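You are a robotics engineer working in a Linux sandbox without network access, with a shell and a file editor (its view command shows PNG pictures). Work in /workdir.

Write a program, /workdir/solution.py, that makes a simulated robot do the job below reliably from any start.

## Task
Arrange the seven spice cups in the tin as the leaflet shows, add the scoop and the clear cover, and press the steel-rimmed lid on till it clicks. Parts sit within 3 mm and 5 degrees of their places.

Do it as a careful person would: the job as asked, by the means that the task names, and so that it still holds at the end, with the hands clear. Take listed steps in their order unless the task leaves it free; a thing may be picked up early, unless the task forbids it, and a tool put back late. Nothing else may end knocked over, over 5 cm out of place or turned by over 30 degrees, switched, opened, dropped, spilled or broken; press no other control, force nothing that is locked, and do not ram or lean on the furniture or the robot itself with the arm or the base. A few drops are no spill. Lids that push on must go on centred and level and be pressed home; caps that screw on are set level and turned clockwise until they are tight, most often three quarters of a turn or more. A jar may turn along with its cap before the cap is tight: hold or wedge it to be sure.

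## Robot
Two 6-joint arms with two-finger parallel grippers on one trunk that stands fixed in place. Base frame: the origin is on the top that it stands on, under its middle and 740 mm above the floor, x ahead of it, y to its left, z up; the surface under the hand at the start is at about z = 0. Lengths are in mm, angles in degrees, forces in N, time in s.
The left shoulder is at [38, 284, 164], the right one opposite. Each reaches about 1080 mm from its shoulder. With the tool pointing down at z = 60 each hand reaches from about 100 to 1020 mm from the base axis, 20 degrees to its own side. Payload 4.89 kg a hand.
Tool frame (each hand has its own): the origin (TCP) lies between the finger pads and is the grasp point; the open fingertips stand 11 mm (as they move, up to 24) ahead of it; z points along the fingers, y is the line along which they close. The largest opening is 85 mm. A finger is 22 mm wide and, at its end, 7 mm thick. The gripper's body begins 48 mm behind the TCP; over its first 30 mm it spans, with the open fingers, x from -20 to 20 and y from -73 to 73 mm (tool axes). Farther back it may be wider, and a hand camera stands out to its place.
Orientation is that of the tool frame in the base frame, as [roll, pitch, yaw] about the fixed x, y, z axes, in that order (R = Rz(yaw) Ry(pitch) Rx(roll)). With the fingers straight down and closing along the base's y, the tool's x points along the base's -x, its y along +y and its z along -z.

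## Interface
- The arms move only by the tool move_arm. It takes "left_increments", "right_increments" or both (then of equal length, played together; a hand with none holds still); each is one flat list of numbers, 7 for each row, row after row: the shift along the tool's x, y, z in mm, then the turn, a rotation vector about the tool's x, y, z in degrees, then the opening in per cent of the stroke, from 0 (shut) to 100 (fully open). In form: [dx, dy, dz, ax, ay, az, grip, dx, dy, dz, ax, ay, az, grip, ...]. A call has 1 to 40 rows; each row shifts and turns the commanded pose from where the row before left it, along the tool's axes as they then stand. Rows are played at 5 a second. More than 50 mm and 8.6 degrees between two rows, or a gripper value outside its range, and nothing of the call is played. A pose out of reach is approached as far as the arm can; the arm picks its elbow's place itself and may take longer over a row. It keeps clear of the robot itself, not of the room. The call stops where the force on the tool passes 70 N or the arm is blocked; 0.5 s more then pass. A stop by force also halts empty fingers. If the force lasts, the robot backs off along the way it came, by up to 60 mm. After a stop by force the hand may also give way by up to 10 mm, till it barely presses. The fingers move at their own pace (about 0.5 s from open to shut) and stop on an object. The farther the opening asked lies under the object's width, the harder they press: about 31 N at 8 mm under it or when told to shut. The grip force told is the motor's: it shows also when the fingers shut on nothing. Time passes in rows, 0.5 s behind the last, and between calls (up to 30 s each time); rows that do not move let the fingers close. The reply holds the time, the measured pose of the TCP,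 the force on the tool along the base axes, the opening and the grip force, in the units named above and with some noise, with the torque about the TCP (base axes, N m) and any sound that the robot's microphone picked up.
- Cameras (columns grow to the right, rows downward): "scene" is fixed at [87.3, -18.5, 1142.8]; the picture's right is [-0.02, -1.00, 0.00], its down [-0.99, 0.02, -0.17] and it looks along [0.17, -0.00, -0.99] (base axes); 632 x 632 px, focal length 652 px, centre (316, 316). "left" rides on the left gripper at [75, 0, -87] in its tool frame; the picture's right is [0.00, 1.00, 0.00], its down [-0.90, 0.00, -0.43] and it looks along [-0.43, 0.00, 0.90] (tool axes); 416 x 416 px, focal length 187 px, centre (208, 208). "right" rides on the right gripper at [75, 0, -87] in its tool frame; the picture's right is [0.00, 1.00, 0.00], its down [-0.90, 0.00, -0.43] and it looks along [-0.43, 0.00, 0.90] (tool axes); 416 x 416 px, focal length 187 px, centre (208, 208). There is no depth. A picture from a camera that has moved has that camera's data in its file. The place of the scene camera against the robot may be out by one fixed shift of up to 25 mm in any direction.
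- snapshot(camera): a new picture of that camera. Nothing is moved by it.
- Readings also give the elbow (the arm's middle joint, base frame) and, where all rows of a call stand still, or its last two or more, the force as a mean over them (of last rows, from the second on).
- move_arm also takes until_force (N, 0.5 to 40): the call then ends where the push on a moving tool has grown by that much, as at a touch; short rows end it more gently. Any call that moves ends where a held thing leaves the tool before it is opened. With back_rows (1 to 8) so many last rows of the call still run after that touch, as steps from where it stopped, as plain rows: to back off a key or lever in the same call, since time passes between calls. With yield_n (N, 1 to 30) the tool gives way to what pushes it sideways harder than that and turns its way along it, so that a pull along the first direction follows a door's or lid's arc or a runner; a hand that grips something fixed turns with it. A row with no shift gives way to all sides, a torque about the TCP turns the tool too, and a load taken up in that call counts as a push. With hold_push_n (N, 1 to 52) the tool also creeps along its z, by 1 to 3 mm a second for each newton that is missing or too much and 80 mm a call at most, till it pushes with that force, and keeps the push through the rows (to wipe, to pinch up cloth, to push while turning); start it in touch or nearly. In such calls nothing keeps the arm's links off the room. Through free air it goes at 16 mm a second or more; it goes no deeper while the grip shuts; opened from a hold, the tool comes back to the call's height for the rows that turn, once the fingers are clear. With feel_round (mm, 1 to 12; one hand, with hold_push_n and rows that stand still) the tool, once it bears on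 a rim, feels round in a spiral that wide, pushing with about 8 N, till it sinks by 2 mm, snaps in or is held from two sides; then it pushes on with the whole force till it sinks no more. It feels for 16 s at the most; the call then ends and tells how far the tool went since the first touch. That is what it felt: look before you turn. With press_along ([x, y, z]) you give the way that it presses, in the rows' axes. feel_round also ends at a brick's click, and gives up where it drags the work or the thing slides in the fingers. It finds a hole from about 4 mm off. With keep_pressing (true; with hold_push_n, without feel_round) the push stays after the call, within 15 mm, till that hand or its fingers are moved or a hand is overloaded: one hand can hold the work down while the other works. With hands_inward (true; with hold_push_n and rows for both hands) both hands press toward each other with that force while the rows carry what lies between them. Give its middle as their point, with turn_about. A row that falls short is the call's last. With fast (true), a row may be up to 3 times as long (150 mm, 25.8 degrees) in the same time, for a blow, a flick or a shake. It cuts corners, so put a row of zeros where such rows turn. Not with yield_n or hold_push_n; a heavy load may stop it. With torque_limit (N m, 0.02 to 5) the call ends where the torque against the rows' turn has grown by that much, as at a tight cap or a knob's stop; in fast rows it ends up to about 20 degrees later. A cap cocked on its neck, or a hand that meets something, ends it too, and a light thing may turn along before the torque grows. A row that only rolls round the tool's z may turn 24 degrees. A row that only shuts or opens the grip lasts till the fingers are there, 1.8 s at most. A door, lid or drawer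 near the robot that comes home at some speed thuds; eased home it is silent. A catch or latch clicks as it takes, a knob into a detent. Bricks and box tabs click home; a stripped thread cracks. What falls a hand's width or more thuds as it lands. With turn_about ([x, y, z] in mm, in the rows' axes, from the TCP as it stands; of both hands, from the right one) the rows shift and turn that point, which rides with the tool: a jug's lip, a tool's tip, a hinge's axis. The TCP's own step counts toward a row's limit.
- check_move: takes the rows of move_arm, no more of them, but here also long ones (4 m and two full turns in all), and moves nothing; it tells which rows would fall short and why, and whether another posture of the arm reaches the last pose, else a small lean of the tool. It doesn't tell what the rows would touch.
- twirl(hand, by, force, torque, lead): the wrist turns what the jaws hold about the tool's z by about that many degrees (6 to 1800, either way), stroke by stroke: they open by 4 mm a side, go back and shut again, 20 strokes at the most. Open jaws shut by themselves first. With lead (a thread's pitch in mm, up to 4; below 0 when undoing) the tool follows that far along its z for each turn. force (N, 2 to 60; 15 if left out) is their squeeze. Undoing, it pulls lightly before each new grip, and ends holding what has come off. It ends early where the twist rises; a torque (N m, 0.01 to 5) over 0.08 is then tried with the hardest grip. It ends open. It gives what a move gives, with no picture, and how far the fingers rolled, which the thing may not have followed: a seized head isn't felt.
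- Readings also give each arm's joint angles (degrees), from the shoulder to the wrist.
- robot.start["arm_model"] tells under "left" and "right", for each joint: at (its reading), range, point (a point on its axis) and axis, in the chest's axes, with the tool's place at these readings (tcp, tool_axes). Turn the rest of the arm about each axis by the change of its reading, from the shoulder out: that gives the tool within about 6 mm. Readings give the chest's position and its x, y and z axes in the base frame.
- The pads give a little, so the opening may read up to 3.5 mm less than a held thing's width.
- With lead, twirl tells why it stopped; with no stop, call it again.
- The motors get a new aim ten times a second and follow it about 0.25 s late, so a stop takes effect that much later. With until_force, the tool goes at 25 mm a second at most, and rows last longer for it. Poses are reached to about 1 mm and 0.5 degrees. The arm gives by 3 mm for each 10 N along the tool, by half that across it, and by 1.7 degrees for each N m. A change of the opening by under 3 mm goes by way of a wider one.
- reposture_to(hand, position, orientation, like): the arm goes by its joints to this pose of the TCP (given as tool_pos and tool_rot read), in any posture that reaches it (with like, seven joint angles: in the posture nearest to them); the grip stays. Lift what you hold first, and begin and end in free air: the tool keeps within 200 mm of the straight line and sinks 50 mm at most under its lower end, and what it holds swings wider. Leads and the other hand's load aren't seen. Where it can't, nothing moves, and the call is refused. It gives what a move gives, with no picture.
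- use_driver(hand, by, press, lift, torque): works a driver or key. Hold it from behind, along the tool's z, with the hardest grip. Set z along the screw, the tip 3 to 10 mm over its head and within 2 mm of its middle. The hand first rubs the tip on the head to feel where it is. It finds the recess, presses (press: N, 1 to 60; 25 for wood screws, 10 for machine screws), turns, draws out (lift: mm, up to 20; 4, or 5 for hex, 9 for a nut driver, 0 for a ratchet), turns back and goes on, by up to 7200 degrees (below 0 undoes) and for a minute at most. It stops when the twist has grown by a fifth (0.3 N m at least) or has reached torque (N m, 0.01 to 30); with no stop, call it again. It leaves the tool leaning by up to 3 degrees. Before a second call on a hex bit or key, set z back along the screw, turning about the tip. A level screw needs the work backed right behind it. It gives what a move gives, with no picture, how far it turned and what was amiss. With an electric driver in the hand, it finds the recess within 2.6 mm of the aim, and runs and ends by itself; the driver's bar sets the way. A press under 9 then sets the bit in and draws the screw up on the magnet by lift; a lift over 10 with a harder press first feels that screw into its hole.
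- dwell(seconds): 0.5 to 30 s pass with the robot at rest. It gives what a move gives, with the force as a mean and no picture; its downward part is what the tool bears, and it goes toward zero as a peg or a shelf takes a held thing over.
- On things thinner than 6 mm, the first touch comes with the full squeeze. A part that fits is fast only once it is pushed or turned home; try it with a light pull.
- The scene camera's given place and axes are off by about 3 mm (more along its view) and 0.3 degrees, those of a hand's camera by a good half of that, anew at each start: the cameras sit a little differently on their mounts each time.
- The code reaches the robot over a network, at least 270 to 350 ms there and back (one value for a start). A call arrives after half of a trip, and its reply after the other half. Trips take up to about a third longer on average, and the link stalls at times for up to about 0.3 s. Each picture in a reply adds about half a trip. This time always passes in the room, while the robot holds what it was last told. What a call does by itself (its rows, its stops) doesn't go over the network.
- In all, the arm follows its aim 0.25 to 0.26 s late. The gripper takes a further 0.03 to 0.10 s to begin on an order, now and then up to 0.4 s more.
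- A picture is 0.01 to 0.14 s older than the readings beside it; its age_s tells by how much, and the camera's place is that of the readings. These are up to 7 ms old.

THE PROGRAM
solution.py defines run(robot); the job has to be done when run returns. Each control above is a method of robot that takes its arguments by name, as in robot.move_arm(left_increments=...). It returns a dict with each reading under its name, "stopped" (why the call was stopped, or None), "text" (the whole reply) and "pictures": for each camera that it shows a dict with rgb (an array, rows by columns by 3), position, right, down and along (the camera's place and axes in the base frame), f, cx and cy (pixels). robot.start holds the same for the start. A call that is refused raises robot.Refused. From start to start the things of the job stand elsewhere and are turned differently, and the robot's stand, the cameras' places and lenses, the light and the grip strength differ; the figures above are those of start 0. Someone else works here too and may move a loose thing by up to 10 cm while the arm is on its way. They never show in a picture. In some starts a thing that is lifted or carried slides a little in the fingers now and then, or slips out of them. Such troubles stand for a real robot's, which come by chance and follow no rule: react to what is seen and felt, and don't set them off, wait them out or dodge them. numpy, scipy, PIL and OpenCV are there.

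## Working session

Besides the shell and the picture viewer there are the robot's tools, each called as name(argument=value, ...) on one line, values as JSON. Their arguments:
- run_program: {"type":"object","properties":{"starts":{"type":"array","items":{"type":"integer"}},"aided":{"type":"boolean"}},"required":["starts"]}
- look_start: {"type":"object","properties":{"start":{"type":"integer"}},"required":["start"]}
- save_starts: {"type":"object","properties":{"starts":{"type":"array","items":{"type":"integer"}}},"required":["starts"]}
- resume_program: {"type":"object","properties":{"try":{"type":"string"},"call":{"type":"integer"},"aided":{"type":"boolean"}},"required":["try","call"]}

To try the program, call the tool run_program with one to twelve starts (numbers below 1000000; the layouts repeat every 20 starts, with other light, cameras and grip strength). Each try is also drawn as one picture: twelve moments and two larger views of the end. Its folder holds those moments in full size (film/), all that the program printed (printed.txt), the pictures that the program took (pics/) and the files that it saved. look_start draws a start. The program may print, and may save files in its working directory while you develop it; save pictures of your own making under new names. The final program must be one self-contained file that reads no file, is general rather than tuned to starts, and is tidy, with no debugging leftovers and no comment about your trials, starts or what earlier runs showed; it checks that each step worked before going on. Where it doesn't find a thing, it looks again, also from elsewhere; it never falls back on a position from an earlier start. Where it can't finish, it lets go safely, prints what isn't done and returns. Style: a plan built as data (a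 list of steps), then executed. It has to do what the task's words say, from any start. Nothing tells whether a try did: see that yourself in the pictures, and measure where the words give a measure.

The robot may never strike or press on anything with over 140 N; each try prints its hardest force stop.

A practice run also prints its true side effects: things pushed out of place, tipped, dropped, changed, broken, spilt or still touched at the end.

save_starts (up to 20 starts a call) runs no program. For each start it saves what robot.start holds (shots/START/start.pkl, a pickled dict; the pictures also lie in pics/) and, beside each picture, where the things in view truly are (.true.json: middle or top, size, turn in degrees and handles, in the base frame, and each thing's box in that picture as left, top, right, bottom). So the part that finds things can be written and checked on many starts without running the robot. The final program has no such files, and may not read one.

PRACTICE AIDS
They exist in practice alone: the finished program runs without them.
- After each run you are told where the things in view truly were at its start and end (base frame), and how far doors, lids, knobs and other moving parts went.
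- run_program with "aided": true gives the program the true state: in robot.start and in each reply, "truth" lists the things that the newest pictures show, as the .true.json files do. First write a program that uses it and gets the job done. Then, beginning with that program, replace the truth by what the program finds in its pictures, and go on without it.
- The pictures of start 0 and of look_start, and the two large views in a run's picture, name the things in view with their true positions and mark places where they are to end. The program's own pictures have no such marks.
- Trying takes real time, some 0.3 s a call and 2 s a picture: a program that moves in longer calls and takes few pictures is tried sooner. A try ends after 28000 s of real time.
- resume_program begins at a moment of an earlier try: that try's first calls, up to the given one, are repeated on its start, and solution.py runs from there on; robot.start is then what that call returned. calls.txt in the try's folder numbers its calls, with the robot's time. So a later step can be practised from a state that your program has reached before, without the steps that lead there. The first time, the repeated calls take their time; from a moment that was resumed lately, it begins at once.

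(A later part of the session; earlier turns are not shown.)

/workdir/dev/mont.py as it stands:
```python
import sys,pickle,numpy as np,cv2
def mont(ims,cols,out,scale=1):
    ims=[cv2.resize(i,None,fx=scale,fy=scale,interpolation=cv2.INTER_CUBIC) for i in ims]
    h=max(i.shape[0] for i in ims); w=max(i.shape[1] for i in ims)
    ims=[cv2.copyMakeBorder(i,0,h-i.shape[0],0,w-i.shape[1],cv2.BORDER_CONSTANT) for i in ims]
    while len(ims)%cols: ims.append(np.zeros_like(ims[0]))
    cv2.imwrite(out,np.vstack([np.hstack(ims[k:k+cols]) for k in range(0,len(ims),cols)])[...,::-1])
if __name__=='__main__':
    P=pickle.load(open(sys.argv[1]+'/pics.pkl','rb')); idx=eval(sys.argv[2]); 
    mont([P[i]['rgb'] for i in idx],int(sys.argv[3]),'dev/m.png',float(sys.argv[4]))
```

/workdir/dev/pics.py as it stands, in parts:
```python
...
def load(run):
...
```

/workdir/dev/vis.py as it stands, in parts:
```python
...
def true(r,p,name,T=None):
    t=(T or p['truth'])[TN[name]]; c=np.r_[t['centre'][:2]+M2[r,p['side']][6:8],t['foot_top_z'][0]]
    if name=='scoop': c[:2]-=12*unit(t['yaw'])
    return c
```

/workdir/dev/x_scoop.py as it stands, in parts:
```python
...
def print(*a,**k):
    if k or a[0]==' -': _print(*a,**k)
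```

```bash
cd /workdir/dev; for s in 26 29 32 33 36 42; do echo == $s; grep -E "RES|SETBACK|choice|ASIDE" ../runs/034_start$s/log.txt | awk '/choice/{c=$0; next} /SETBACK/{print c " -> " $0; next} /RES/{print c " -> " $0}' | cut -c1-150 | head -24; done
```

```text
== 26
  choice right [ 22.  180.    0.  264.5 -90. ] -> RES A r 1.2 -0.7 1.2 -0.8 1.5
  choice right [ 22.   0.   0.   0. -90.] -> RES B r 0.1 -0.1 0.0 -2.1 0.0
  choice right [ 10.   0.   0. 270.   0.] -> SETBACK the fingers did not close on it
  choice right [ 22.   0.   0.   0. -90.] -> RES A r 1.0 -0.2 1.4 -2.9 0.5
  choice right [ 22.    0.    0.  270.5   0. ] -> SETBACK the fingers met something on the way down
  choice right [ 24.5   0.   30.    0.  -90. ] -> SETBACK it is not where it was
  choice right [ 24.5   0.   30.    0.5 -90. ] -> SETBACK it is not where it was
  choice right [ 24.5 180.  -30.    0.  -90. ] -> RES C r 0.0 -0.1 0.2 0.2 0.5
  choice right [ 22.   0.   0.   0. -90.] -> RES A r 1.6 -0.1 0.9 -1.5 1.5
  choice right [ 10.    0.    0.  271.5   0. ] -> SETBACK the fingers did not close on it
  choice right [ 24.5 180.  -30.    0.  -90. ] -> RES C r -0.0 -0.0 0.4 -0.6 0.0
== 29
  choice right [ 22.  180.    0.  285.5 -90. ] -> RES A r 0.7 -0.6 1.6 -0.9 0.0
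  choice right [ 22.   0.   0.   0. -90.] -> RES B r -0.0 -0.0 0.6 0.1 0.5
  choice right [ 24.5   0.   30.    0.  -90. ] -> SETBACK it is not where it was
  choice right [ 24.5 180.  -30.  359.5 -90. ] -> RES C r 0.0 -0.0 1.0 1.3 1.0
  choice right [ 22.   0.   0.   0. -90.] -> RES A r 0.0 -0.0 0.7 0.6 0.0
  choice right [ 22.   0.   0.   0. -90.] -> RES B r -0.0 -0.0 -0.2 -0.2 1.0
  choice right [ 24.5 180.  -30.    0.  -90. ] -> RES C r -0.0 0.0 0.5 0.8 0.5
  choice right [ 22.   0.   0.   0. -90.] -> RES A r -0.0 -0.1 1.4 -0.2 0.5
  choice right [ 10.    0.    0.  269.5   0. ] -> SETBACK the fingers did not close on it
  choice right [ 22.   0.   0.   0. -90.] -> RES B r 3.9 0.0 4.2 1.3 0.0
  choice right [ 24.5 180.  -30.    0.  -90. ] -> RES C r 0.0 -0.1 0.6 1.2 0.0
== 32
  choice right [ 26.4  90.    0.  320.  300. ] -> SETBACK stopped in row 1 (right hand): the held thing left the tool
  choice right [ 22.    0.    0.   80.5 -90. ] -> RES A r -3.2 -0.0 -3.0 -2.4 0.0
  choice right [ 10.   0.   0. 270.   0.] -> SETBACK the fingers did not close on it
  choice right [ 22.   0.   0.   0. -90.] -> RES B r 1.2 -1.5 0.9 -3.6 1.5
  choice right [ 22.    0.    0.  271.5   0. ] -> SETBACK the fingers met something on the way down
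  choice right [  22.    0.    0. -360.  -90.] -> RES A r 0.7 -0.1 0.8 -1.6 0.5
  choice right [ 10.  180.    0.  270.5   0. ] -> SETBACK the fingers did not close on it
  choice right [ 24.5   0.   30.    0.  -90. ] -> SETBACK it is not where it was
  choice right [ 24.5 180.  -30.    0.5 -90. ] -> RES C r -0.0 -0.0 0.1 -2.2 0.0
  choice right [ 22.   0.   0.   0. -90.] -> RES A r 0.5 -0.2 1.4 -2.0 0.5
  choice right [ 22.   0.   0.   0. -90.] -> RES B r -0.1 -2.1 0.4 -3.2 1.0
  choice right [ 10.   0.   0. 271.   0.] -> SETBACK the fingers did not close on it
  choice right [ 22.   0.   0. 273.   0.] -> SETBACK the fingers met something on the way down
== 33
  choice right [ 22. 180.   0. 342. -90.] -> RES A r -0.6 0.0 -1.4 -1.3 0.5
  choice right [ 22.   0.   0.   0. -90.] -> RES B r -0.1 -0.0 0.5 -0.8 0.0
  choice right [ 24.5   0.   30.    0.  -90. ] -> SETBACK it is not where it was
  choice right [ 24.5 180.  -30.  359.5 -90. ] -> RES C r 0.0 -0.1 -1.2 -0.6 0.5
  choice right [ 22.   0.   0.   0. -90.] -> RES A r 0.0 -0.0 -1.1 0.1 1.0
  choice right [ 22.   0.   0.   0. -90.] -> RES B r 3.6 -0.4 2.7 -1.2 0.0
  choice right [ 10.   0.   0. 270.   0.] -> SETBACK the fingers met something on the way down
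  choice right [ 22.   0.   0. 270.   0.] -> SETBACK the fingers met something on the way down
  choice right [  24.5  180.   -30.  -360.   -90. ] -> RES C r -0.0 0.1 -0.5 -1.3 0.5
  choice right [  22.    0.    0. -360.  -90.] -> RES A r 4.1 0.1 2.3 0.5 0.0
  choice right [  22.    0.    0. -360.  -90.] -> RES B r -0.7 -1.7 -1.7 -1.6 1.0
  choice right [  24.5  180.   -30.  -360.   -90. ] -> RES C r 0.0 -0.0 -1.3 -0.3 1.0
== 36
  choice right [ 22.   0.   0.   0. -90.] -> RES A r -0.0 -0.1 0.1 -0.1 0.5
  choice right [ 22.   0.   0.   0. -90.] -> RES B r -0.0 -0.1 -0.8 -1.7 0.5
  choice right [ 24.5 180.  -30.    0.  -90. ] -> SETBACK the fingers met something on the way down
  choice right [ 24.5   0.   30.    1.5 -90. ] -> SETBACK it is not where it was
  choice right [ 24.5   0.   30.    1.  -90. ] -> SETBACK it is not where it was
  choice right [ 22.   0.   0.   1. -90.] -> RES A r -0.7 -0.2 -1.3 -1.8 0.5
  choice right [ 22.   0.   0.   0. -90.] -> RES B r 0.3 -1.5 -0.2 -2.3 0.5
  choice right [ 10.    0.    0.  270.5   0. ] -> SETBACK the fingers did not close on it
  choice right [ 22.    0.    0.  276.5   0. ] -> SETBACK the fingers met something on the way down
  choice right [ 10. 180.   0. 277.   0.] -> SETBACK the fingers met something on the way down
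  choice right [ 22. 180.   0. 277.   0.] -> SETBACK the fingers met something on the way down
  choice right [ 22.    0.    0.  276.5   0. ] -> SETBACK the fingers met something on the way down
  choice right [ 10.    0.    0.  276.5   0. ] -> SETBACK the fingers met something on the way down
  choice right [ 10.  180.    0.  276.5   0. ] -> SETBACK the fingers met something on the way down
  choice right [ 22. 180.   0. 276.   0.] -> SETBACK the fingers met something on the way down
  choice right [ 22.   0.   0. 276.   0.] -> SETBACK the fingers met something on the way down
  choice right [ 10.   0.   0. 276.   0.] -> SETBACK the fingers met something on the way down
  choice right [ 10.  180.    0.  276.5   0. ] -> SETBACK the fingers met something on the way down
  choice right [ 22. 180.   0. 276.   0.] -> SETBACK the fingers met something on the way down
  choice right None -> SETBACK neither hand can take the scoop
  choice right None -> SETBACK neither hand can take the scoop
  choice right None -> SETBACK neither hand can take the scoop
  choice right None -> SETBACK neither hand can take the scoop
  choice right None -> SETBACK neither hand can take the scoop
== 42
  choice left [ 22.    0.    0.  354.5 -90. ] -> SETBACK the left hand did not get where it was sent
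  choice left [ 22.    0.    0.  355.5 -90. ] -> RES A l 0.2 -0.2 0.3 -1.0 0.0
  choice left [ 22.   0.   0.   0. -90.] -> RES B l -0.8 -0.8 -1.3 -0.5 0.5
  choice right [ 24.5 180.  -30.    0.  -90. ] -> RES C r -0.0 0.1 -0.2 -2.2 1.0
  choice right [ 10. 180.   0. 269.   0.] -> SETBACK the fingers did not close on it
  choice right [  22.  180.    0. -360.  -90.] -> RES B r 0.2 -2.4 0.1 -1.7 3.0
  choice right [  24.5  180.   -30.  -360.   -90. ] -> RES C r -0.0 0.1 0.3 -3.1 0.5
  choice right [ 10.    0.    0.  270.5   0. ] -> SETBACK the fingers did not close on it
  choice right [  22.  180.    0. -360.  -90.] -> RES B r -1.7 -0.1 -0.9 -0.7 0.5
  choice right [ 22.  180.    0.  269.5   0. ] -> SETBACK the fingers met something on the way down
```

```bash
cd /workdir/dev; grep -n -B48 "RES C r 0.3 -3.1\|RES C r -0.0 0.1 0.3 -3.1" ../runs/034_start42/log.txt | cut -c1-210
```

```text
550-  ERR 0.0 salt [ 0.1 -1.1 -0. ]
551-STEP scoop 0
552-  choice right [  24.5  180.   -30.  -360.   -90. ]
553-  m 1014.8 r 40  [271.6 262.6 111.9] -180.0 w 17.9 F [-0.6, -0.1, 0.4] 
554-  pic 103 approach pick scoop
555-    rec 1 scoo 0.62 h0.82 rest 0.30
556-    see scoop [313.9 260.3   4.6] 0.5 err [-0.1 -0.7  0.6]
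557-  m 1019.0 r 9 {'until_force': 4.0} [270.3 257.7  71.2] -179.5 w 17.9 F [0.4, 0.5, 0.4] 
558-  pic 104 approach pick scoop
559-    rec 1 scoo 0.67 h0.80 rest 0.33
560-    see scoop [314.1 260.3   3.3] 359.5 err [ 0.1 -0.7 -0.7]
561-    see scoop [313.9 260.3   4.1] 0.0 err [-0.1 -0.7  0.1]
562-  m 1025.1 r 19 {'until_force': 4.0} [324.4 261.   70.7] -180.0 w 17.9 F [-0.3, -0.7, -0.1] 
563-  m 1027.8 r 9 {'until_force': 4.0} [324.8 260.7  45.2] -180.0 w 17.9 F [0.2, -0.4, -0.7] 
564-  m 1029.0 r 2 {'until_force': 4.0} [326.4 260.9  40.1] -180.0 w 17.9 F [-0.9, 0.7, -0.5] 
565-  m 1030.7 r 3  [326.2 260.9  40. ] -180.0 w 6.9 F [0.0, 0.6, -0.1] 
566-  m 1032.6 r 5  [325.8 260.9  60.3] -180.0 w 6.9 F [0.0, -0.1, 0.3] 
567-  m 1034.7 r 6  [325.9 261.2 124.1] -180.0 w 6.9 F [0.1, -0.3, 0.4] 
568-  m 1038.8 r 14  [375.8  -6.3 124.6] -269.8 w 6.9 F [0.1, -0.6, -0.1] 
569-    T spice scoop [376.0, -7.0, 96.0] -90.0 5
570-  pic 105 last_look bring scoop
571-  target [374.2  -6.1  63.8] shift [0. 0. 0.]
572-  m 1040.5 r 1 {'until_force': 3.0} [374.7  -6.6 124.1] -269.7 w 6.9 F [0.7, -0.8, 0.7] 
573-  m 1042.2 r 4 {'until_force': 3.0} [374.2  -6.  115.4] -269.7 w 6.9 F [-0.3, 1.2, 0.2] 
574-  m 1044.7 r 8 {'until_force': 3.0} [373.5  -6.7  97.6] -269.7 w 6.9 F [0.0, 0.8, -0.5] 
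575-  m 1047.0 r 7 {'until_force': 3.0} [372.6  -6.4  78.9] -269.7 w 6.9 F [-0.3, 0.2, -0.8] 
576-  m 1048.4 r 3 {'until_force': 3.0} [374.5  -5.1  74.3] -269.7 w 6.9 F [0.6, -0.5, -0.3] 
577-  m 1050.5 r 5 {'until_force': 3.0} [374.8  -7.4  65.8] -269.8 w 6.9 F [-0.6, 0.3, -0.1] stopped in row 5 (right hand): TOUCH's lin
578-  seated scoop [ 0.6 -1.3  2. ]
579-  m 1052.0 r 3  [374.8  -7.4  65.8] -269.7 w 6.9 F [-0.4, 0.2, -0.9] 
580-  m 1053.4 r 3  [374.8  -7.4  65.7] -269.8 w 10.9 F [-0.5, -0.1, -0.3] 
581-  m 1055.3 r 5  [374.1  -6.7  87.1] -269.7 w 10.9 F [0.3, 0.3, -0.1] 
582-  m 1057.4 r 6  [374.1  -6.7 150.8] -269.7 w 10.9 F [-0.1, 0.2, 0.1] 
583-  m 1062.0 r 16  [373.5  -4.5 150.6] -186.2 w 0.1 F [0.6, 0.0, -0.1] 
584-    T spice scoop [375.0, -8.0, 36.0] -90.0 0
585-  pic 106 circle_tin inspect scoop
586-  m 1067.1 r 16  [375.3  -5.1 149.5] 83.8 w 0.1 F [-0.1, 0.2, -0.9] 
587-  pic 107 circle_tin inspect scoop
588-  m 1072.2 r 16  [375.   -5.1 150.2] -6.3 w 0.1 F [0.4, 1.3, 0.6] 
589-  pic 108 circle_tin inspect scoop
590-  m 1077.2 r 16  [375.4  -5.3 149.5] -96.0 w 0.1 F [0.0, -0.2, -0.2] 
591-  pic 109 circle_tin inspect scoop
592-    see tin [374.2  -4.9   0. ]  err [ 0.2 -0.9  0. ]
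593-    rec 4 salt 0.71 1.0/4.1 rest 0.20
594-    see salt [374.3  -6.    3.8]  err [ 0.3 -1.  -0.2]
595-    rec 4 scoo 0.62 h0.61 rest 0.27
596-    see scoop [374.5   3.4  27.6] 270.5 err [-0.5 -0.6 -0.4]
597-  ERR 0.0 salt [ 0.  -1.1 -0.2] scoo [ 0.3 -3.6 -0.4] 0.5
598:RES C r -0.0 0.1 0.3 -3.1 0.5
```

```bash
cd /workdir/dev; grep -n -B48 "RES C r -0.0 -0.0 0.1 -2.2" ../runs/034_start32/log.txt | cut -c1-210
```

```text
607-  ERR 0.0 salt [-0.1 -0.5 -0.1]
608-STEP scoop 0
609-  choice right [ 24.5 180.  -30.    0.5 -90. ]
610-  m 1090.5 r 40  [371.2 269.2 109.9] -179.5 w 17.8 F [-1.2, -0.2, 0.0] 
611-  pic 117 approach pick scoop
612-    rec 1 scoo 0.72 h0.79 rest 0.29
613-    see scoop [415.5 269.9   5. ] 0.0 err [ 0.5 -1.1  1. ]
614-  m 1094.5 r 8 {'until_force': 4.0} [371.1 270.6  72. ] -179.6 w 17.8 F [0.2, 0.2, -0.1] 
615-  pic 118 approach pick scoop
616-    rec 1 scoo 0.76 h0.82 rest 0.28
617-    see scoop [415.2 270.    5.2] 1.0 err [ 0.2 -1.   1.2]
618-    see scoop [415.3 270.    5.2] 0.5 err [ 0.3 -1.   1.2]
619-  m 1100.5 r 19 {'until_force': 4.0} [425.1 271.1  72.4] -179.5 w 17.8 F [-0.8, -0.3, 1.1] 
620-  m 1103.2 r 9 {'until_force': 4.0} [425.1 270.   45.1] -179.5 w 17.8 F [0.3, 0.7, 0.5] 
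621-  m 1104.5 r 2 {'until_force': 4.0} [427.8 269.7  41.1] -179.5 w 17.8 F [0.2, 1.3, 0.1] 
622-  m 1106.2 r 3  [427.7 269.7  41.4] -179.5 w 7.2 F [0.7, -0.9, 0.6] 
623-  m 1108.0 r 5  [427.6 269.9  60.4] -179.5 w 7.2 F [0.0, 0.7, 0.4] 
624-  m 1110.1 r 6  [428.2 271.  123.8] -179.5 w 6.8 F [-0.4, -0.1, 0.0] 
625-  m 1114.2 r 14  [276.9  11.2 125.6] 89.9 w 6.8 F [0.4, -0.4, 0.0] 
626-    T spice scoop [277.0, 11.0, 96.0] -90.0 4
627-  pic 119 last_look bring scoop
628-  target [276.5  10.6  63.8] shift [0. 0. 0.]
629-  m 1115.8 r 1 {'until_force': 3.0} [276.8  10.5 124.9] -270.0 w 6.8 F [-0.3, 0.5, -0.5] 
630-  m 1117.5 r 4 {'until_force': 3.0} [277.   10.5 115.6] -270.0 w 6.8 F [-0.5, 0.5, -0.5] 
631-  m 1119.9 r 8 {'until_force': 3.0} [276.8  10.2  95.4] -270.0 w 6.8 F [-0.2, -0.3, 0.5] 
632-  m 1122.2 r 7 {'until_force': 3.0} [276.9  10.   79.1] -270.0 w 6.8 F [-0.2, -1.0, -0.7] 
633-  m 1123.7 r 3 {'until_force': 3.0} [276.1  10.6  74.6] -270.0 w 6.8 F [0.0, 0.3, -0.1] 
634-  m 1125.7 r 5 {'until_force': 3.0} [276.4   9.7  66.8] -270.0 w 6.8 F [0.5, -0.1, -0.3] stopped in row 5 (right hand): TOUCH's lin
635-  seated scoop [-0.1 -0.9  3. ]
636-  m 1127.2 r 3  [276.4   9.7  66.7] -270.0 w 6.8 F [0.2, 0.4, 0.3] 
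637-  m 1128.7 r 3  [276.4   9.7  66.7] -270.0 w 10.3 F [0.2, 0.3, -0.3] 
638-  m 1130.5 r 5  [276.3  11.   87.5] -269.9 w 10.3 F [0.1, -0.9, -1.3] 
639-  m 1132.6 r 6  [276.3  10.9 149.7] -269.9 w 10.3 F [0.1, -0.1, 0.5] 
640-  m 1138.5 r 22  [276.3  10.2 150. ] -176.8 w 0.2 F [0.5, 0.2, -0.1] 
641-    T spice scoop [276.0, 10.0, 36.0] -90.0 0
642-  pic 120 circle_tin inspect scoop
643-  m 1143.5 r 16  [276.2  10.5 150.5] -266.8 w 0.2 F [-0.4, 0.0, 0.1] 
644-  pic 121 circle_tin inspect scoop
645-  m 1148.6 r 16  [276.4  10.7 150.6] 3.2 w 0.2 F [0.2, 0.1, 0.2] 
646-  pic 122 circle_tin inspect scoop
647-  m 1153.6 r 16  [276.8  10.9 151.1] -86.6 w 0.2 F [1.0, -0.5, -0.6] 
648-  pic 123 circle_tin inspect scoop
649-    see tin [276.4  11.4   0. ]  err [ 0.4 -0.6  0. ]
650-    rec 4 salt 0.75 1.1/4.2 rest 0.20
651-    see salt [276.3  10.8   4. ]  err [ 0.3 -0.2  0. ]
652-    rec 4 scoo 0.74 h0.66 rest 0.29
653-    see scoop [276.4  20.9  27.6] 270.0 err [ 0.4 -1.1 -0.4]
654-  ERR 0.0 salt [-0.2 -0.6  0. ] scoo [-0.  -2.4 -0.4] 0.0
655:RES C r -0.0 -0.0 0.1 -2.2 0.0
```

```bash
cd /workdir/dev; cat > /tmp/c.py <<'E'
import re,glob,numpy as np
for f in sorted(glob.glob('../runs/03[234]_start*/log.txt')):
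    L=open(f).read().split('\n'); 
    for i,l in enumerate(L):
        if l.startswith('RES'):
            j=max(k for k in range(i) if L[k].startswith('  choice'))
            blk=L[j:i]
            ch=[float(v) for v in re.findall(r'-?\d+\.?\d*',blk[0])]
            if '034' not in f and ch[2]==0: continue
            seat=[b for b in blk if 'seated' in b][0]
            T=[b for b in blk if 'T spice scoop' in b]
            k=[n for n,b in enumerate(blk) if 'see scoop' in b and not any('seated' in c for c in blk[:n])][-1]
            num=lambda s:[float(v) for v in re.findall(r'-?\d+\.?\d*',s)]
            see=num(blk[k]); 
            g=[b for b in blk[k:] if b.startswith('  m') and 'until' not in b][0]
            pos=num(g[g.index('['):g.index(']')])
            h=np.radians(see[3]); u=np.array([np.cos(h),np.sin(h)])
            along=(np.array(pos[:2])-see[:2])@u-(ch[0]+24*np.sin(np.radians(ch[2]))*(1 if ch[1] else -1))
            verr=np.array(see[4:6])@u
            r=l.split(); s=num(seat)
            print(f[8:19],r[1],ch[1:3],'grasp along %.1f z %.1f viserr %.1f'%(along,pos[2]-see[2]*0,verr),'seat',s,'tilt',T[0].split()[-1] if T else '-','salt',r[3:5],'res',r[5:7],'unexplained %.1f'%(float(r[6])-s[1]-along))
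E
python3 /tmp/c.py | sort -k2,2 -s
```

```text
034_start26 A [180.0, 0.0] grasp along 0.3 z 34.1 viserr 0.5 seat [0.5, 0.1, 5.8] tilt 1 salt ['1.2', '-0.7'] res ['1.2', '-0.8'] unexplained -1.2
034_start26 A [0.0, 0.0] grasp along -0.5 z 37.7 viserr -0.6 seat [0.8, -0.5, 7.8] tilt 1 salt ['1.0', '-0.2'] res ['1.4', '-2.9'] unexplained -1.9
034_start26 A [0.0, 0.0] grasp along 0.3 z 38.2 viserr -0.1 seat [0.2, -0.0, 6.1] tilt 2 salt ['1.6', '-0.1'] res ['0.9', '-1.5'] unexplained -1.8
034_start29 A [180.0, 0.0] grasp along -0.5 z 33.6 viserr 0.3 seat [0.1, -0.1, 6.5] tilt 0 salt ['0.7', '-0.6'] res ['1.6', '-0.9'] unexplained -0.3
034_start29 A [0.0, 0.0] grasp along 0.3 z 39.1 viserr 0.2 seat [0.1, -0.1, 6.3] tilt 1 salt ['0.0', '-0.0'] res ['0.7', '0.6'] unexplained 0.4
034_start29 A [0.0, 0.0] grasp along -0.9 z 40.1 viserr -0.0 seat [0.2, 0.3, 5.6] tilt 1 salt ['-0.0', '-0.1'] res ['1.4', '-0.2'] unexplained 0.4
034_start32 A [0.0, 0.0] grasp along 0.3 z 39.2 viserr -1.4 seat [-0.1, 0.1, 7.0] tilt 3 salt ['-3.2', '-0.0'] res ['-3.0', '-2.4'] unexplained -2.8
034_start32 A [0.0, 0.0] grasp along 0.2 z 38.0 viserr 0.3 seat [0.2, -0.1, 6.8] tilt 1 salt ['0.7', '-0.1'] res ['0.8', '-1.6'] unexplained -1.7
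034_start32 A [0.0, 0.0] grasp along -0.5 z 37.7 viserr -0.2 seat [0.3, -0.3, 5.8] tilt 1 salt ['0.5', '-0.2'] res ['1.4', '-2.0'] unexplained -1.2
034_start33 A [180.0, 0.0] grasp along -0.9 z 34.5 viserr -1.1 seat [0.1, -0.5, 6.7] tilt 1 salt ['-0.6', '0.0'] res ['-1.4', '-1.3'] unexplained 0.1
034_start33 A [0.0, 0.0] grasp along 0.8 z 38.8 viserr -0.8 seat [-0.4, 0.6, 5.8] tilt 0 salt ['0.0', '-0.0'] res ['-1.1', '0.1'] unexplained -1.3
034_start33 A [0.0, 0.0] grasp along 0.5 z 38.4 viserr -0.8 seat [-0.5, 0.5, 7.2] tilt 0 salt ['4.1', '0.1'] res ['2.3', '0.5'] unexplained -0.5
034_start36 A [0.0, 0.0] grasp along -0.4 z 38.0 viserr -0.2 seat [0.2, 0.7, 6.2] tilt 1 salt ['-0.0', '-0.1'] res ['0.1', '-0.1'] unexplained -0.4
034_start36 A [0.0, 0.0] grasp along 0.5 z 38.1 viserr 0.1 seat [-0.4, -0.9, 7.6] tilt 0 salt ['-0.7', '-0.2'] res ['-1.3', '-1.8'] unexplained -1.4
034_start42 A [0.0, 0.0] grasp along -0.9 z 35.6 viserr -0.7 seat [0.1, -0.3, 5.4] tilt 1 salt ['0.2', '-0.2'] res ['0.3', '-1.0'] unexplained 0.2
034_start26 B [0.0, 0.0] grasp along -0.2 z 38.4 viserr -0.6 seat [0.4, -1.1, 3.6] tilt 1 salt ['0.1', '-0.1'] res ['0.0', '-2.1'] unexplained -0.8
034_start29 B [0.0, 0.0] grasp along -0.1 z 38.5 viserr 0.2 seat [-0.1, -0.2, 4.8] tilt 1 salt ['-0.0', '-0.0'] res ['0.6', '0.1'] unexplained 0.4
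034_start29 B [0.0, 0.0] grasp along -0.3 z 39.3 viserr -0.4 seat [-1.0, -0.2, 3.7] tilt 1 salt ['-0.0', '-0.0'] res ['-0.2', '-0.2'] unexplained 0.3
034_start29 B [0.0, 0.0] grasp along 0.6 z 38.9 viserr 0.3 seat [-0.5, 0.4, 4.7] tilt 1 salt ['3.9', '0.0'] res ['4.2', '1.3'] unexplained 0.3
034_start32 B [0.0, 0.0] grasp along -0.5 z 38.5 viserr 0.2 seat [0.3, -0.5, 5.1] tilt 1 salt ['1.2', '-1.5'] res ['0.9', '-3.6'] unexplained -2.6
034_start32 B [0.0, 0.0] grasp along -0.4 z 39.5 viserr 0.5 seat [0.4, -0.1, 4.3] tilt 0 salt ['-0.1', '-2.1'] res ['0.4', '-3.2'] unexplained -2.7
034_start33 B [0.0, 0.0] grasp along 0.0 z 39.8 viserr -0.6 seat [0.8, -0.6, 4.2] tilt 1 salt ['-0.1', '-0.0'] res ['0.5', '-0.8'] unexplained -0.2
034_start33 B [0.0, 0.0] grasp along -0.7 z 40.0 viserr -1.1 seat [0.1, -0.0, 5.0] tilt 1 salt ['3.6', '-0.4'] res ['2.7', '-1.2'] unexplained -0.5
034_start33 B [0.0, 0.0] grasp along 1.3 z 40.2 viserr -1.4 seat [-0.3, -0.4, 3.9] tilt 0 salt ['-0.7', '-1.7'] res ['-1.7', '-1.6'] unexplained -2.5
034_start36 B [0.0, 0.0] grasp along -0.1 z 37.8 viserr -0.4 seat [-0.5, 0.7, 3.9] tilt 3 salt ['-0.0', '-0.1'] res ['-0.8', '-1.7'] unexplained -2.3
034_start36 B [0.0, 0.0] grasp along -0.4 z 38.6 viserr -0.3 seat [-0.2, -0.2, 3.9] tilt 1 salt ['0.3', '-1.5'] res ['-0.2', '-2.3'] unexplained -1.7
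034_start42 B [0.0, 0.0] grasp along -0.4 z 39.4 viserr -0.3 seat [-0.6, 0.3, 4.7] tilt 0 salt ['-0.8', '-0.8'] res ['-1.3', '-0.5'] unexplained -0.4
034_start42 B [180.0, 0.0] grasp along 0.3 z 39.3 viserr 0.7 seat [0.8, 0.5, 3.7] tilt 3 salt ['0.2', '-2.4'] res ['0.1', '-1.7'] unexplained -2.5
034_start42 B [180.0, 0.0] grasp along 0.5 z 38.4 viserr 0.0 seat [0.3, 0.1, 5.2] tilt 1 salt ['-1.7', '-0.1'] res ['-0.9', '-0.7'] unexplained -1.3
034_start26 C [180.0, -30.0] grasp along 0.5 z 41.7 viserr -0.7 seat [0.5, 0.7, 1.7] tilt 0 salt ['0.0', '-0.1'] res ['0.2', '0.2'] unexplained -1.0
034_start26 C [180.0, -30.0] grasp along -0.5 z 41.2 viserr 0.1 seat [0.4, 0.2, 1.6] tilt 1 salt ['-0.0', '-0.0'] res ['0.4', '-0.6'] unexplained -0.3
034_start29 C [180.0, -30.0] grasp along 0.2 z 41.5 viserr 0.4 seat [0.1, 0.2, 1.4] tilt 1 salt ['0.0', '-0.0'] res ['1.0', '1.3'] unexplained 0.9
034_start29 C [180.0, -30.0] grasp along 0.1 z 41.3 viserr 0.9 seat [-0.2, -0.6, 2.1] tilt 2 salt ['-0.0', '0.0'] res ['0.5', '0.8'] unexplained 1.3
034_start29 C [180.0, -30.0] grasp along -0.1 z 41.4 viserr 0.1 seat [-0.1, 0.4, 1.1] tilt 1 salt ['0.0', '-0.1'] res ['0.6', '1.2'] unexplained 0.9
034_start32 C [180.0, -30.0] grasp along -0.1 z 41.4 viserr 0.3 seat [-0.1, -0.9, 3.0] tilt 4 salt ['-0.0', '-0.0'] res ['0.1', '-2.2'] unexplained -1.2
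034_start33 C [180.0, -30.0] grasp along -0.2 z 39.6 viserr -0.7 seat [-0.6, 0.4, 0.3] tilt 0 salt ['0.0', '-0.1'] res ['-1.2', '-0.6'] unexplained -0.8
034_start33 C [180.0, -30.0] grasp along -0.5 z 39.5 viserr -1.2 seat [0.3, -0.4, 1.2] tilt 1 salt ['-0.0', '0.1'] res ['-0.5', '-1.3'] unexplained -0.4
034_start33 C [180.0, -30.0] grasp along 0.2 z 40.1 viserr -0.6 seat [-0.1, -0.0, 0.2] tilt 0 salt ['0.0', '-0.0'] res ['-1.3', '-0.3'] unexplained -0.5
034_start42 C [180.0, -30.0] grasp along -0.8 z 40.4 viserr -0.2 seat [-0.3, -1.0, 0.8] tilt 1 salt ['-0.0', '0.1'] res ['-0.2', '-2.2'] unexplained -0.4
034_start42 C [180.0, -30.0] grasp along -0.2 z 40.0 viserr -0.1 seat [0.6, -1.3, 2.0] tilt 5 salt ['-0.0', '0.1'] res ['0.3', '-3.1'] unexplained -1.6
```

```bash
cd /workdir; ls shots | head -30; python3 - <<'E'
import json,glob
for s in range(20):
    fs=sorted(glob.glob(f'shots/{s}/pics/*scene*.true.json'))
    if not fs: continue
    d=json.load(open(fs[0]))
    L=d if isinstance(d,list) else d.get('things',d)
    if s==0: print(json.dumps(L)[:2500])
    out=[]
    for t in L:
        if any(k in t['name'] for k in('leaf','scoop','round spice')): out.append((t['name'][:7],[round(v) for v in t['centre']],t.get('yaw'),t.get('size') if 'leaf' in t['name'] else ''))
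    print(s,out)
E
```

```text
0
1
10
11
12
13
14
15
16
17
18
19
2
3
4
5
6
7
8
9
[{"name": "round spice tin", "centre": [335.0, -88.0, 36.0], "size": [185.0, 185.0, 72.0], "yaw": -3.0, "tilt": 0, "foot_top_z": [0.0, 72.0], "box": [292, 228, 402, 341]}, {"name": "salt cup", "centre": [449.0, 76.0, 25.0], "size": [58.0, 58.0, 42.0], "yaw": 90.0, "tilt": 0, "foot_top_z": [4.0, 46.0], "box": [234, 206, 268, 244]}, {"name": "turmeric cup", "centre": [153.0, 104.0, 21.0], "size": [58.0, 58.0, 42.0], "yaw": 135.0, "tilt": 0, "foot_top_z": [0.0, 42.0], "box": [216, 376, 252, 411]}, {"name": "mustard seed cup", "centre": [449.0, 254.0, 25.0], "size": [58.0, 58.0, 42.0], "yaw": 90.0, "tilt": 0, "foot_top_z": [4.0, 46.0], "box": [131, 208, 169, 246]}, {"name": "chilli cup", "centre": [271.0, 76.0, 25.0], "size": [58.0, 58.0, 42.0], "yaw": 90.0, "tilt": 0, "foot_top_z": [4.0, 46.0], "box": [233, 306, 268, 343]}, {"name": "fennel cup", "centre": [343.0, 169.0, 25.0], "size": [58.0, 58.0, 42.0], "yaw": 38.0, "tilt": 0, "foot_top_z": [4.0, 46.0], "box": [179, 266, 216, 303]}, {"name": "cumin cup", "centre": [449.0, 165.0, 25.0], "size": [58.0, 58.0, 42.0], "yaw": 90.0, "tilt": 0, "foot_top_z": [4.0, 46.0], "box": [183, 207, 219, 245]}, {"name": "sesame cup", "centre": [360.0, 254.0, 25.0], "size": [58.0, 58.0, 42.0], "yaw": 90.0, "tilt": 0, "foot_top_z": [4.0, 46.0], "box": [130, 257, 168, 294]}, {"name": "spice scoop", "centre": [168.0, 290.0, 8.0], "size": [46.0, 22.0, 16.0], "yaw": -73.0, "tilt": 0, "foot_top_z": [0.0, 16.0], "box": [114, 382, 140, 396]}, {"name": "clear inner cover", "centre": [289.0, -355.0, 15.0], "size": [176.0, 176.0, 21.0], "yaw": 87.0, "tilt": 0, "foot_top_z": [4.0, 25.0], "box": [447, 264, 548, 363]}, {"name": "steel-rimmed lid", "centre": [497.0, -367.0, 23.0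], "size": [193.0, 193.0, 38.0], "yaw": 87.0, "tilt": 0, "foot_top_z": [4.0, 42.0], "box": [444, 148, 552, 252]}, {"name": "spice tin leaflet", "centre": [635.0, 33.0, 133.0], "size": [420.0, 193.0, 265.0], "yaw": -89.0, "tilt": 0, "foot_top_z": [0.0, 265.0], "box": [121, 14, 402, 185]}, {"name": "square blue tray", "centre": [360.0, 165.0, 7.0], "size": [275.0, 275.0, 13.0], "yaw": -90.0, "tilt": 0, "foot_top_z": [0.0, 13.0], "box": [121, 202, 280, 356]}, {"name": "long maroon tray", "centre": [397.0, -361.0, 7.0], "size": [215.0, 410.0, 13.0], "yaw": -93.0, "tilt": 0, "foot_top_z": [0.0, 13.0], "box": [435, 142, 561, 371]}, {"name": "yellow dishcloth", "centre": [490.0, 456.0, 18.0], "corners": [[424.0, 519.0, 15.0], [478.0, 378.0, 24.0], [552.0, 477.0, 5.0], [499.0
0 [('round s', [335, -88, 36], -3.0, ''), ('spice s', [168, 290, 8], -73.0, ''), ('spice t', [635, 33, 133], -89.0, [420.0, 193.0, 265.0])]
1 [('round s', [388, 0, 36], -98.0, ''), ('spice s', [162, 120, 8], -115.0, ''), ('spice t', [651, 141, 133], -90.0, [420.0, 193.0, 265.0])]
2 [('round s', [374, -4, 36], -93.0, ''), ('spice s', [566, 359, 8], -4.0, ''), ('spice t', [664, 100, 133], -91.0, [420.0, 193.0, 265.0])]
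3 [('round s', [437, -1, 36], -173.0, ''), ('spice s', [197, 124, 8], 42.0, ''), ('spice t', [650, 110, 133], -90.0, [420.0, 193.0, 265.0])]
4 [('round s', [369, -120, 36], -95.0, ''), ('spice s', [574, 312, 8], -28.0, ''), ('spice t', [664, 57, 133], -91.0, [420.0, 193.0, 265.0])]
5 [('round s', [375, 41, 36], -92.0, ''), ('spice s', [141, 161, 8], 131.0, ''), ('spice t', [638, 195, 133], -90.0, [420.0, 193.0, 265.0])]
6 [('round s', [282, -92, 36], 4.0, ''), ('spice s', [526, -66, 8], -95.0, ''), ('spice t', [662, 4, 133], -91.0, [420.0, 193.0, 265.0])]
7 [('round s', [358, -127, 36], -88.0, ''), ('spice s', [305, 91, 12], -143.0, ''), ('spice t', [633, 42, 133], -97.0, [420.0, 193.0, 265.0])]
8 [('round s', [408, -48, 36], -93.0, ''), ('spice s', [554, 351, 8], -147.0, ''), ('spice t', [619, 61, 133], -89.0, [420.0, 193.0, 265.0])]
9 [('round s', [304, -54, 36], -90.0, ''), ('spice s', [65, 251, 8], -76.0, ''), ('spice t', [590, 100, 133], -97.0, [420.0, 193.0, 265.0])]
10 [('round s', [369, -38, 36], -88.0, ''), ('spice s', [518, 1, 8], -89.0, ''), ('spice t', [660, 58, 133], -89.0, [420.0, 193.0, 265.0])]
11 [('round s', [355, -35, 36], -92.0, ''), ('spice s', [518, 7, 8], 119.0, ''), ('spice t', [655, 112, 133], -89.0, [420.0, 193.0, 265.0])]
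12 [('round s', [276, 12, 36], 79.0, ''), ('spice s', [353, 245, 12], 81.0, ''), ('spice t', [643, 88, 133], -93.0, [420.0, 193.0, 265.0])]
13 [('round s', [309, -49, 36], -95.0, ''), ('spice s', [241, 377, 8], -17.0, ''), ('spice t', [593, 82, 133], -87.0, [420.0, 193.0, 265.0])]
14 [('round s', [401, -2, 36], 167.0, ''), ('spice s', [174, 66, 8], -90.0, ''), ('spice t', [655, 106, 133], -91.0, [420.0, 193.0, 265.0])]
15 [('round s', [423, 12, 36], 82.0, ''), ('spice s', [286, 293, 12], -22.0, ''), ('spice t', [653, 117, 133], -87.0, [420.0, 193.0, 265.0])]
16 [('round s', [324, 58, 36], -95.0, ''), ('spice s', [62, 273, 8], 105.0, ''), ('spice t', [579, 216, 133], -88.0, [420.0, 193.0, 265.0])]
17 [('round s', [159, -205, 36], 102.0, ''), ('spice s', [153, 74, 8], -53.0, ''), ('spice t', [650, -26, 133], -89.0, [420.0, 193.0, 265.0])]
18 [('round s', [283, -95, 36], -6.0, ''), ('spice s', [412, 338, 8], -143.0, ''), ('spice t', [664, 30, 133], -91.0, [420.0, 193.0, 265.0])]
19 [('round s', [391, -53, 36], -93.0, ''), ('spice s', [450, 396, 8], 81.0, ''), ('spice t', [625, 72, 133], -94.0, [420.0, 193.0, 265.0])]
```

```bash
cd /workdir/dev; grep -n -B22 -m1 "SETBACK the fingers met" ../runs/034_start36/log.txt | cut -c1-210; sed -n 1,60p pics.py
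```

```text
324-  m 606.7 r 16  [324.6  56.5 149.9] -267.0 w 0.1 F [-0.4, 0.2, 0.4] 
325-  pic 61 circle_tin inspect scoop
326-  m 611.6 r 16  [324.3  58.3 150.6] -177.1 w 0.1 F [-0.2, 0.0, -0.3] 
327-  pic 62 circle_tin inspect scoop
328-    see tin [323.8  57.3   0. ]  err [-0.2 -0.7  0. ]
329-    rec 4 salt 0.80 1.2/5.7 rest 0.23
330-    see salt [324.   57.3   3.6]  err [-0.  -0.7 -0.4]
331-  ERR 0.0 salt [ 0.2 -0.1 -0.4]
332-STEP scoop 0
333-  choice right [ 24.5 180.  -30.    0.  -90. ]
334-  m 616.9 r 10  [355.6 222.  111.6] -179.7 w 18.0 F [-0.2, -0.4, 0.2] 
335-  pic 63 approach pick scoop
336-    rec 1 scoo 0.77 h0.77 rest 0.45
337-    see scoop [399.3 223.  -29.7] 0.5 err [  1.3   0.  -33.7]
338-  m 622.4 r 15 {'until_force': 4.0} [352.8 222.3  36.3] -179.2 w 18.0 F [0.1, 0.3, -0.5] 
339-  pic 64 approach pick scoop
340-    rec 1 scoo 0.78 h0.80 rest 0.30
341-    see scoop [397.8 222.5   3.2] 1.0 err [-0.2 -0.5 -0.8]
342-    see scoop [398.  222.6   2.4] 1.0 err [ 0.  -0.4 -1.6]
343-  m 629.1 r 19 {'until_force': 4.0} [407.5 223.2  41.7] -178.7 w 18.0 F [-0.3, 1.1, 0.4] 
344-  m 630.2 r 1 {'until_force': 4.0} [407.3 223.3  41.7] -178.7 w 18.0 F [0.5, 0.6, 0.1] 
345-  m 631.6 r 2 {'until_force': 4.0} [408.1 222.6  40.8] -178.7 w 18.0 F [-0.1, -0.3, 0.0] stopped in row 2 (right hand): TOUCH's lin
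346:SETBACK the fingers met something on the way down
import pickle,glob,sys,numpy as np,cv2
sys.path.insert(0,'/workdir/dev')
from mont import mont
def rundir(run):
    run=str(run)
    if '/' in run: return run
    a,_,b=run.partition('.')
    return glob.glob(f'/workdir/runs/{int(a):03d}_start{b or "*"}')[0]
def load(run):
    out=[]
    for fn in sorted(glob.glob(rundir(run)+'/pics*.pk')):
        with open(fn,'rb') as f:
            while True:
                try: p=pickle.load(f)
                except Exception: break
                if isinstance(p['rgb'],bytes): p['rgb']=cv2.imdecode(np.frombuffer(p['rgb'],np.uint8),1)
                out.append(p)
    return out
if __name__=='__main__':
    P=load(sys.argv[1]); idx=eval(sys.argv[2]); h=int(sys.argv[5]) if len(sys.argv)>5 else 416
    mont([cv2.putText(P[i]['rgb'][:h].copy(),f"{i} {P[i]['tag']}",(3,12),0,.45,(255,255,0),1) for i in idx],int(sys.argv[3]),'/workdir/dev/m.png',float(sys.argv[4]))
```

```bash
cd /workdir/dev; cat > /tmp/z.py <<'E'
import re,glob,numpy as np,collections
D=collections.defaultdict(list)
for f in sorted(glob.glob('../runs/02[6-9]_start*/log.txt')+glob.glob('../runs/03*_start*/log.txt')):
    L=open(f).read().split('\n')
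    for i,l in enumerate(L):
        if l.startswith('    see') and 'err' in l:
            e=[float(v) for v in re.findall(r'-?\d+\.?\d*',l[l.index('err'):])]
            p=l.split()[1]; p='cup' if p not in('tin','scoop','cover','lid') else p
            pic=[k for k in L[max(0,i-40):i] if k.startswith('  pic')]
            tag=pic[-1].split()[2] if pic else ''
            if 'tilt' in l: continue
            D[p,tag].append(e[2])
            if abs(e[2])>7 and tag=='approach': print(f[8:19],i,l[:110])
for k,v in sorted(D.items()): print(k,len(v),np.percentile(v,[0,1,10,50,90,99,100]).round(1))
E
python3 /tmp/z.py
```

```text
026_start16 1147     see scoop [282.  122.4 -24. ] 290.5 err [-43.   56.4 -52. ]
026_start16 1157     see scoop [325.9  67.3  -0.8] 274.0 err [  0.9   1.3 -28.8]
034_start36 73     see salt [397.5 222.4  11.7]  err [-1.5 -3.6  7.7]
034_start36 74     see salt [397.5 222.5  11.8]  err [-1.5 -3.5  7.8]
034_start36 336     see scoop [399.3 223.  -29.7] 0.5 err [  1.3   0.  -33.7]
('cover', 'approach') 81 [-0.3 -0.3 -0.1  0.2  0.7  5.2  5.2]
('cover', 'circle_tin') 52 [-1.  -0.8 -0.4  0.2  0.9  1.3  1.4]
('cover', 'views_from') 3 [1.  1.1 1.8 4.8 5.5 5.7 5.7]
('cup', 'approach') 695 [-3.1 -2.  -0.7  0.4  2.   5.1  7.8]
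('cup', 'circle_tin') 2659 [-3.  -1.4 -0.7  0.   0.7  1.5  2.3]
('cup', 'views_from') 27 [-1.9 -1.9 -1.6  0.1  6.3  8.8  9.3]
('lid', 'approach') 77 [-0.4 -0.2  0.   0.3  0.7  1.9  2.2]
('lid', 'circle_tin') 52 [-2.5 -1.7 -0.7  0.1  0.7  1.2  1.3]
('lid', 'views_from') 1 [0.8 0.8 0.8 0.8 0.8 0.8 0.8]
('scoop', 'approach') 663 [-52.   -2.9  -1.1   0.1   0.9   2.4   5. ]
('scoop', 'circle_tin') 260 [-1.8 -1.2 -0.8 -0.4  0.4  1.6  2.1]
('scoop', 'views_from') 62 [-1.6 -1.5 -0.8  0.8  2.   2.7  3. ]
('tin', 'circle_tin') 846 [-3.9  0.   0.   0.   0.   0.   0.5]
('tin', 'views_from') 52 [-4.3 -4.  -3.4  0.3  3.3  3.7  3.7]
```

```bash
cd /workdir/dev; cat > /tmp/n.py <<'E'
import re,glob,numpy as np,collections
D=collections.defaultdict(list); E=collections.defaultdict(list); pairs=[]
for f in sorted(glob.glob('../runs/02[6-9]_start*/log.txt')+glob.glob('../runs/03*_start*/log.txt')):
    L=open(f).read().split('\n')
    num=lambda s:np.array([float(v) for v in re.findall(r'-?\d+\.?\d*',s[s.index('['):s.index(']')])])
    for i,l in enumerate(L):
        if l.startswith('  target'):
            t=num(l); j=i+1; prev=None; dp=None
            while L[j].startswith('  m') and 'until' in L[j] and 'TOUCH' not in L[j]:
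                p=num(L[j]); n=int(L[j].split()[3]); e=(p-t)[:2]
                if prev is not None:
                    d=e-.5*prev; D[n].append(d); E[n].append(e)
                    if dp is not None: pairs.append(np.r_[dp,d])
                    dp=d
                prev=e; j+=1
for n in sorted(D): print(n,len(D[n]),np.std(D[n],axis=0).round(2),np.std(E[n],axis=0).round(2),np.mean(E[n],axis=0).round(2))
print(np.corrcoef(np.array(pairs).T).round(2))
E
python3 /tmp/n.py
```

```text
1 65 [0.41 0.45] [0.45 0.51] [0.08 0.03]
2 52 [0.51 0.53] [0.49 0.46] [-0.12 -0.11]
3 135 [0.68 0.56] [0.64 0.53] [0.07 0.01]
4 108 [0.55 0.64] [0.49 0.54] [ 0.06 -0.07]
5 195 [0.61 0.64] [0.51 0.57] [0.08 0.02]
6 122 [0.49 0.52] [0.45 0.44] [ 0.   -0.05]
7 357 [0.58 0.62] [0.55 0.56] [0.07 0.03]
8 167 [0.56 0.64] [0.59 0.66] [0.02 0.07]
9 167 [0.64 0.55] [0.62 0.55] [ 0.11 -0.01]
12 6 [1.1  0.66] [1.05 0.49] [-0.23  0.18]
13 179 [0.64 0.64] [0.61 0.59] [0.17 0.1 ]
14 2 [0.1  1.12] [0.2 1. ] [ 0.6 -0.1]
[[ 1.   -0.01 -0.29 -0.  ]
 [-0.01  1.   -0.   -0.34]
 [-0.29 -0.    1.    0.  ]
 [-0.   -0.34  0.    1.  ]]
```

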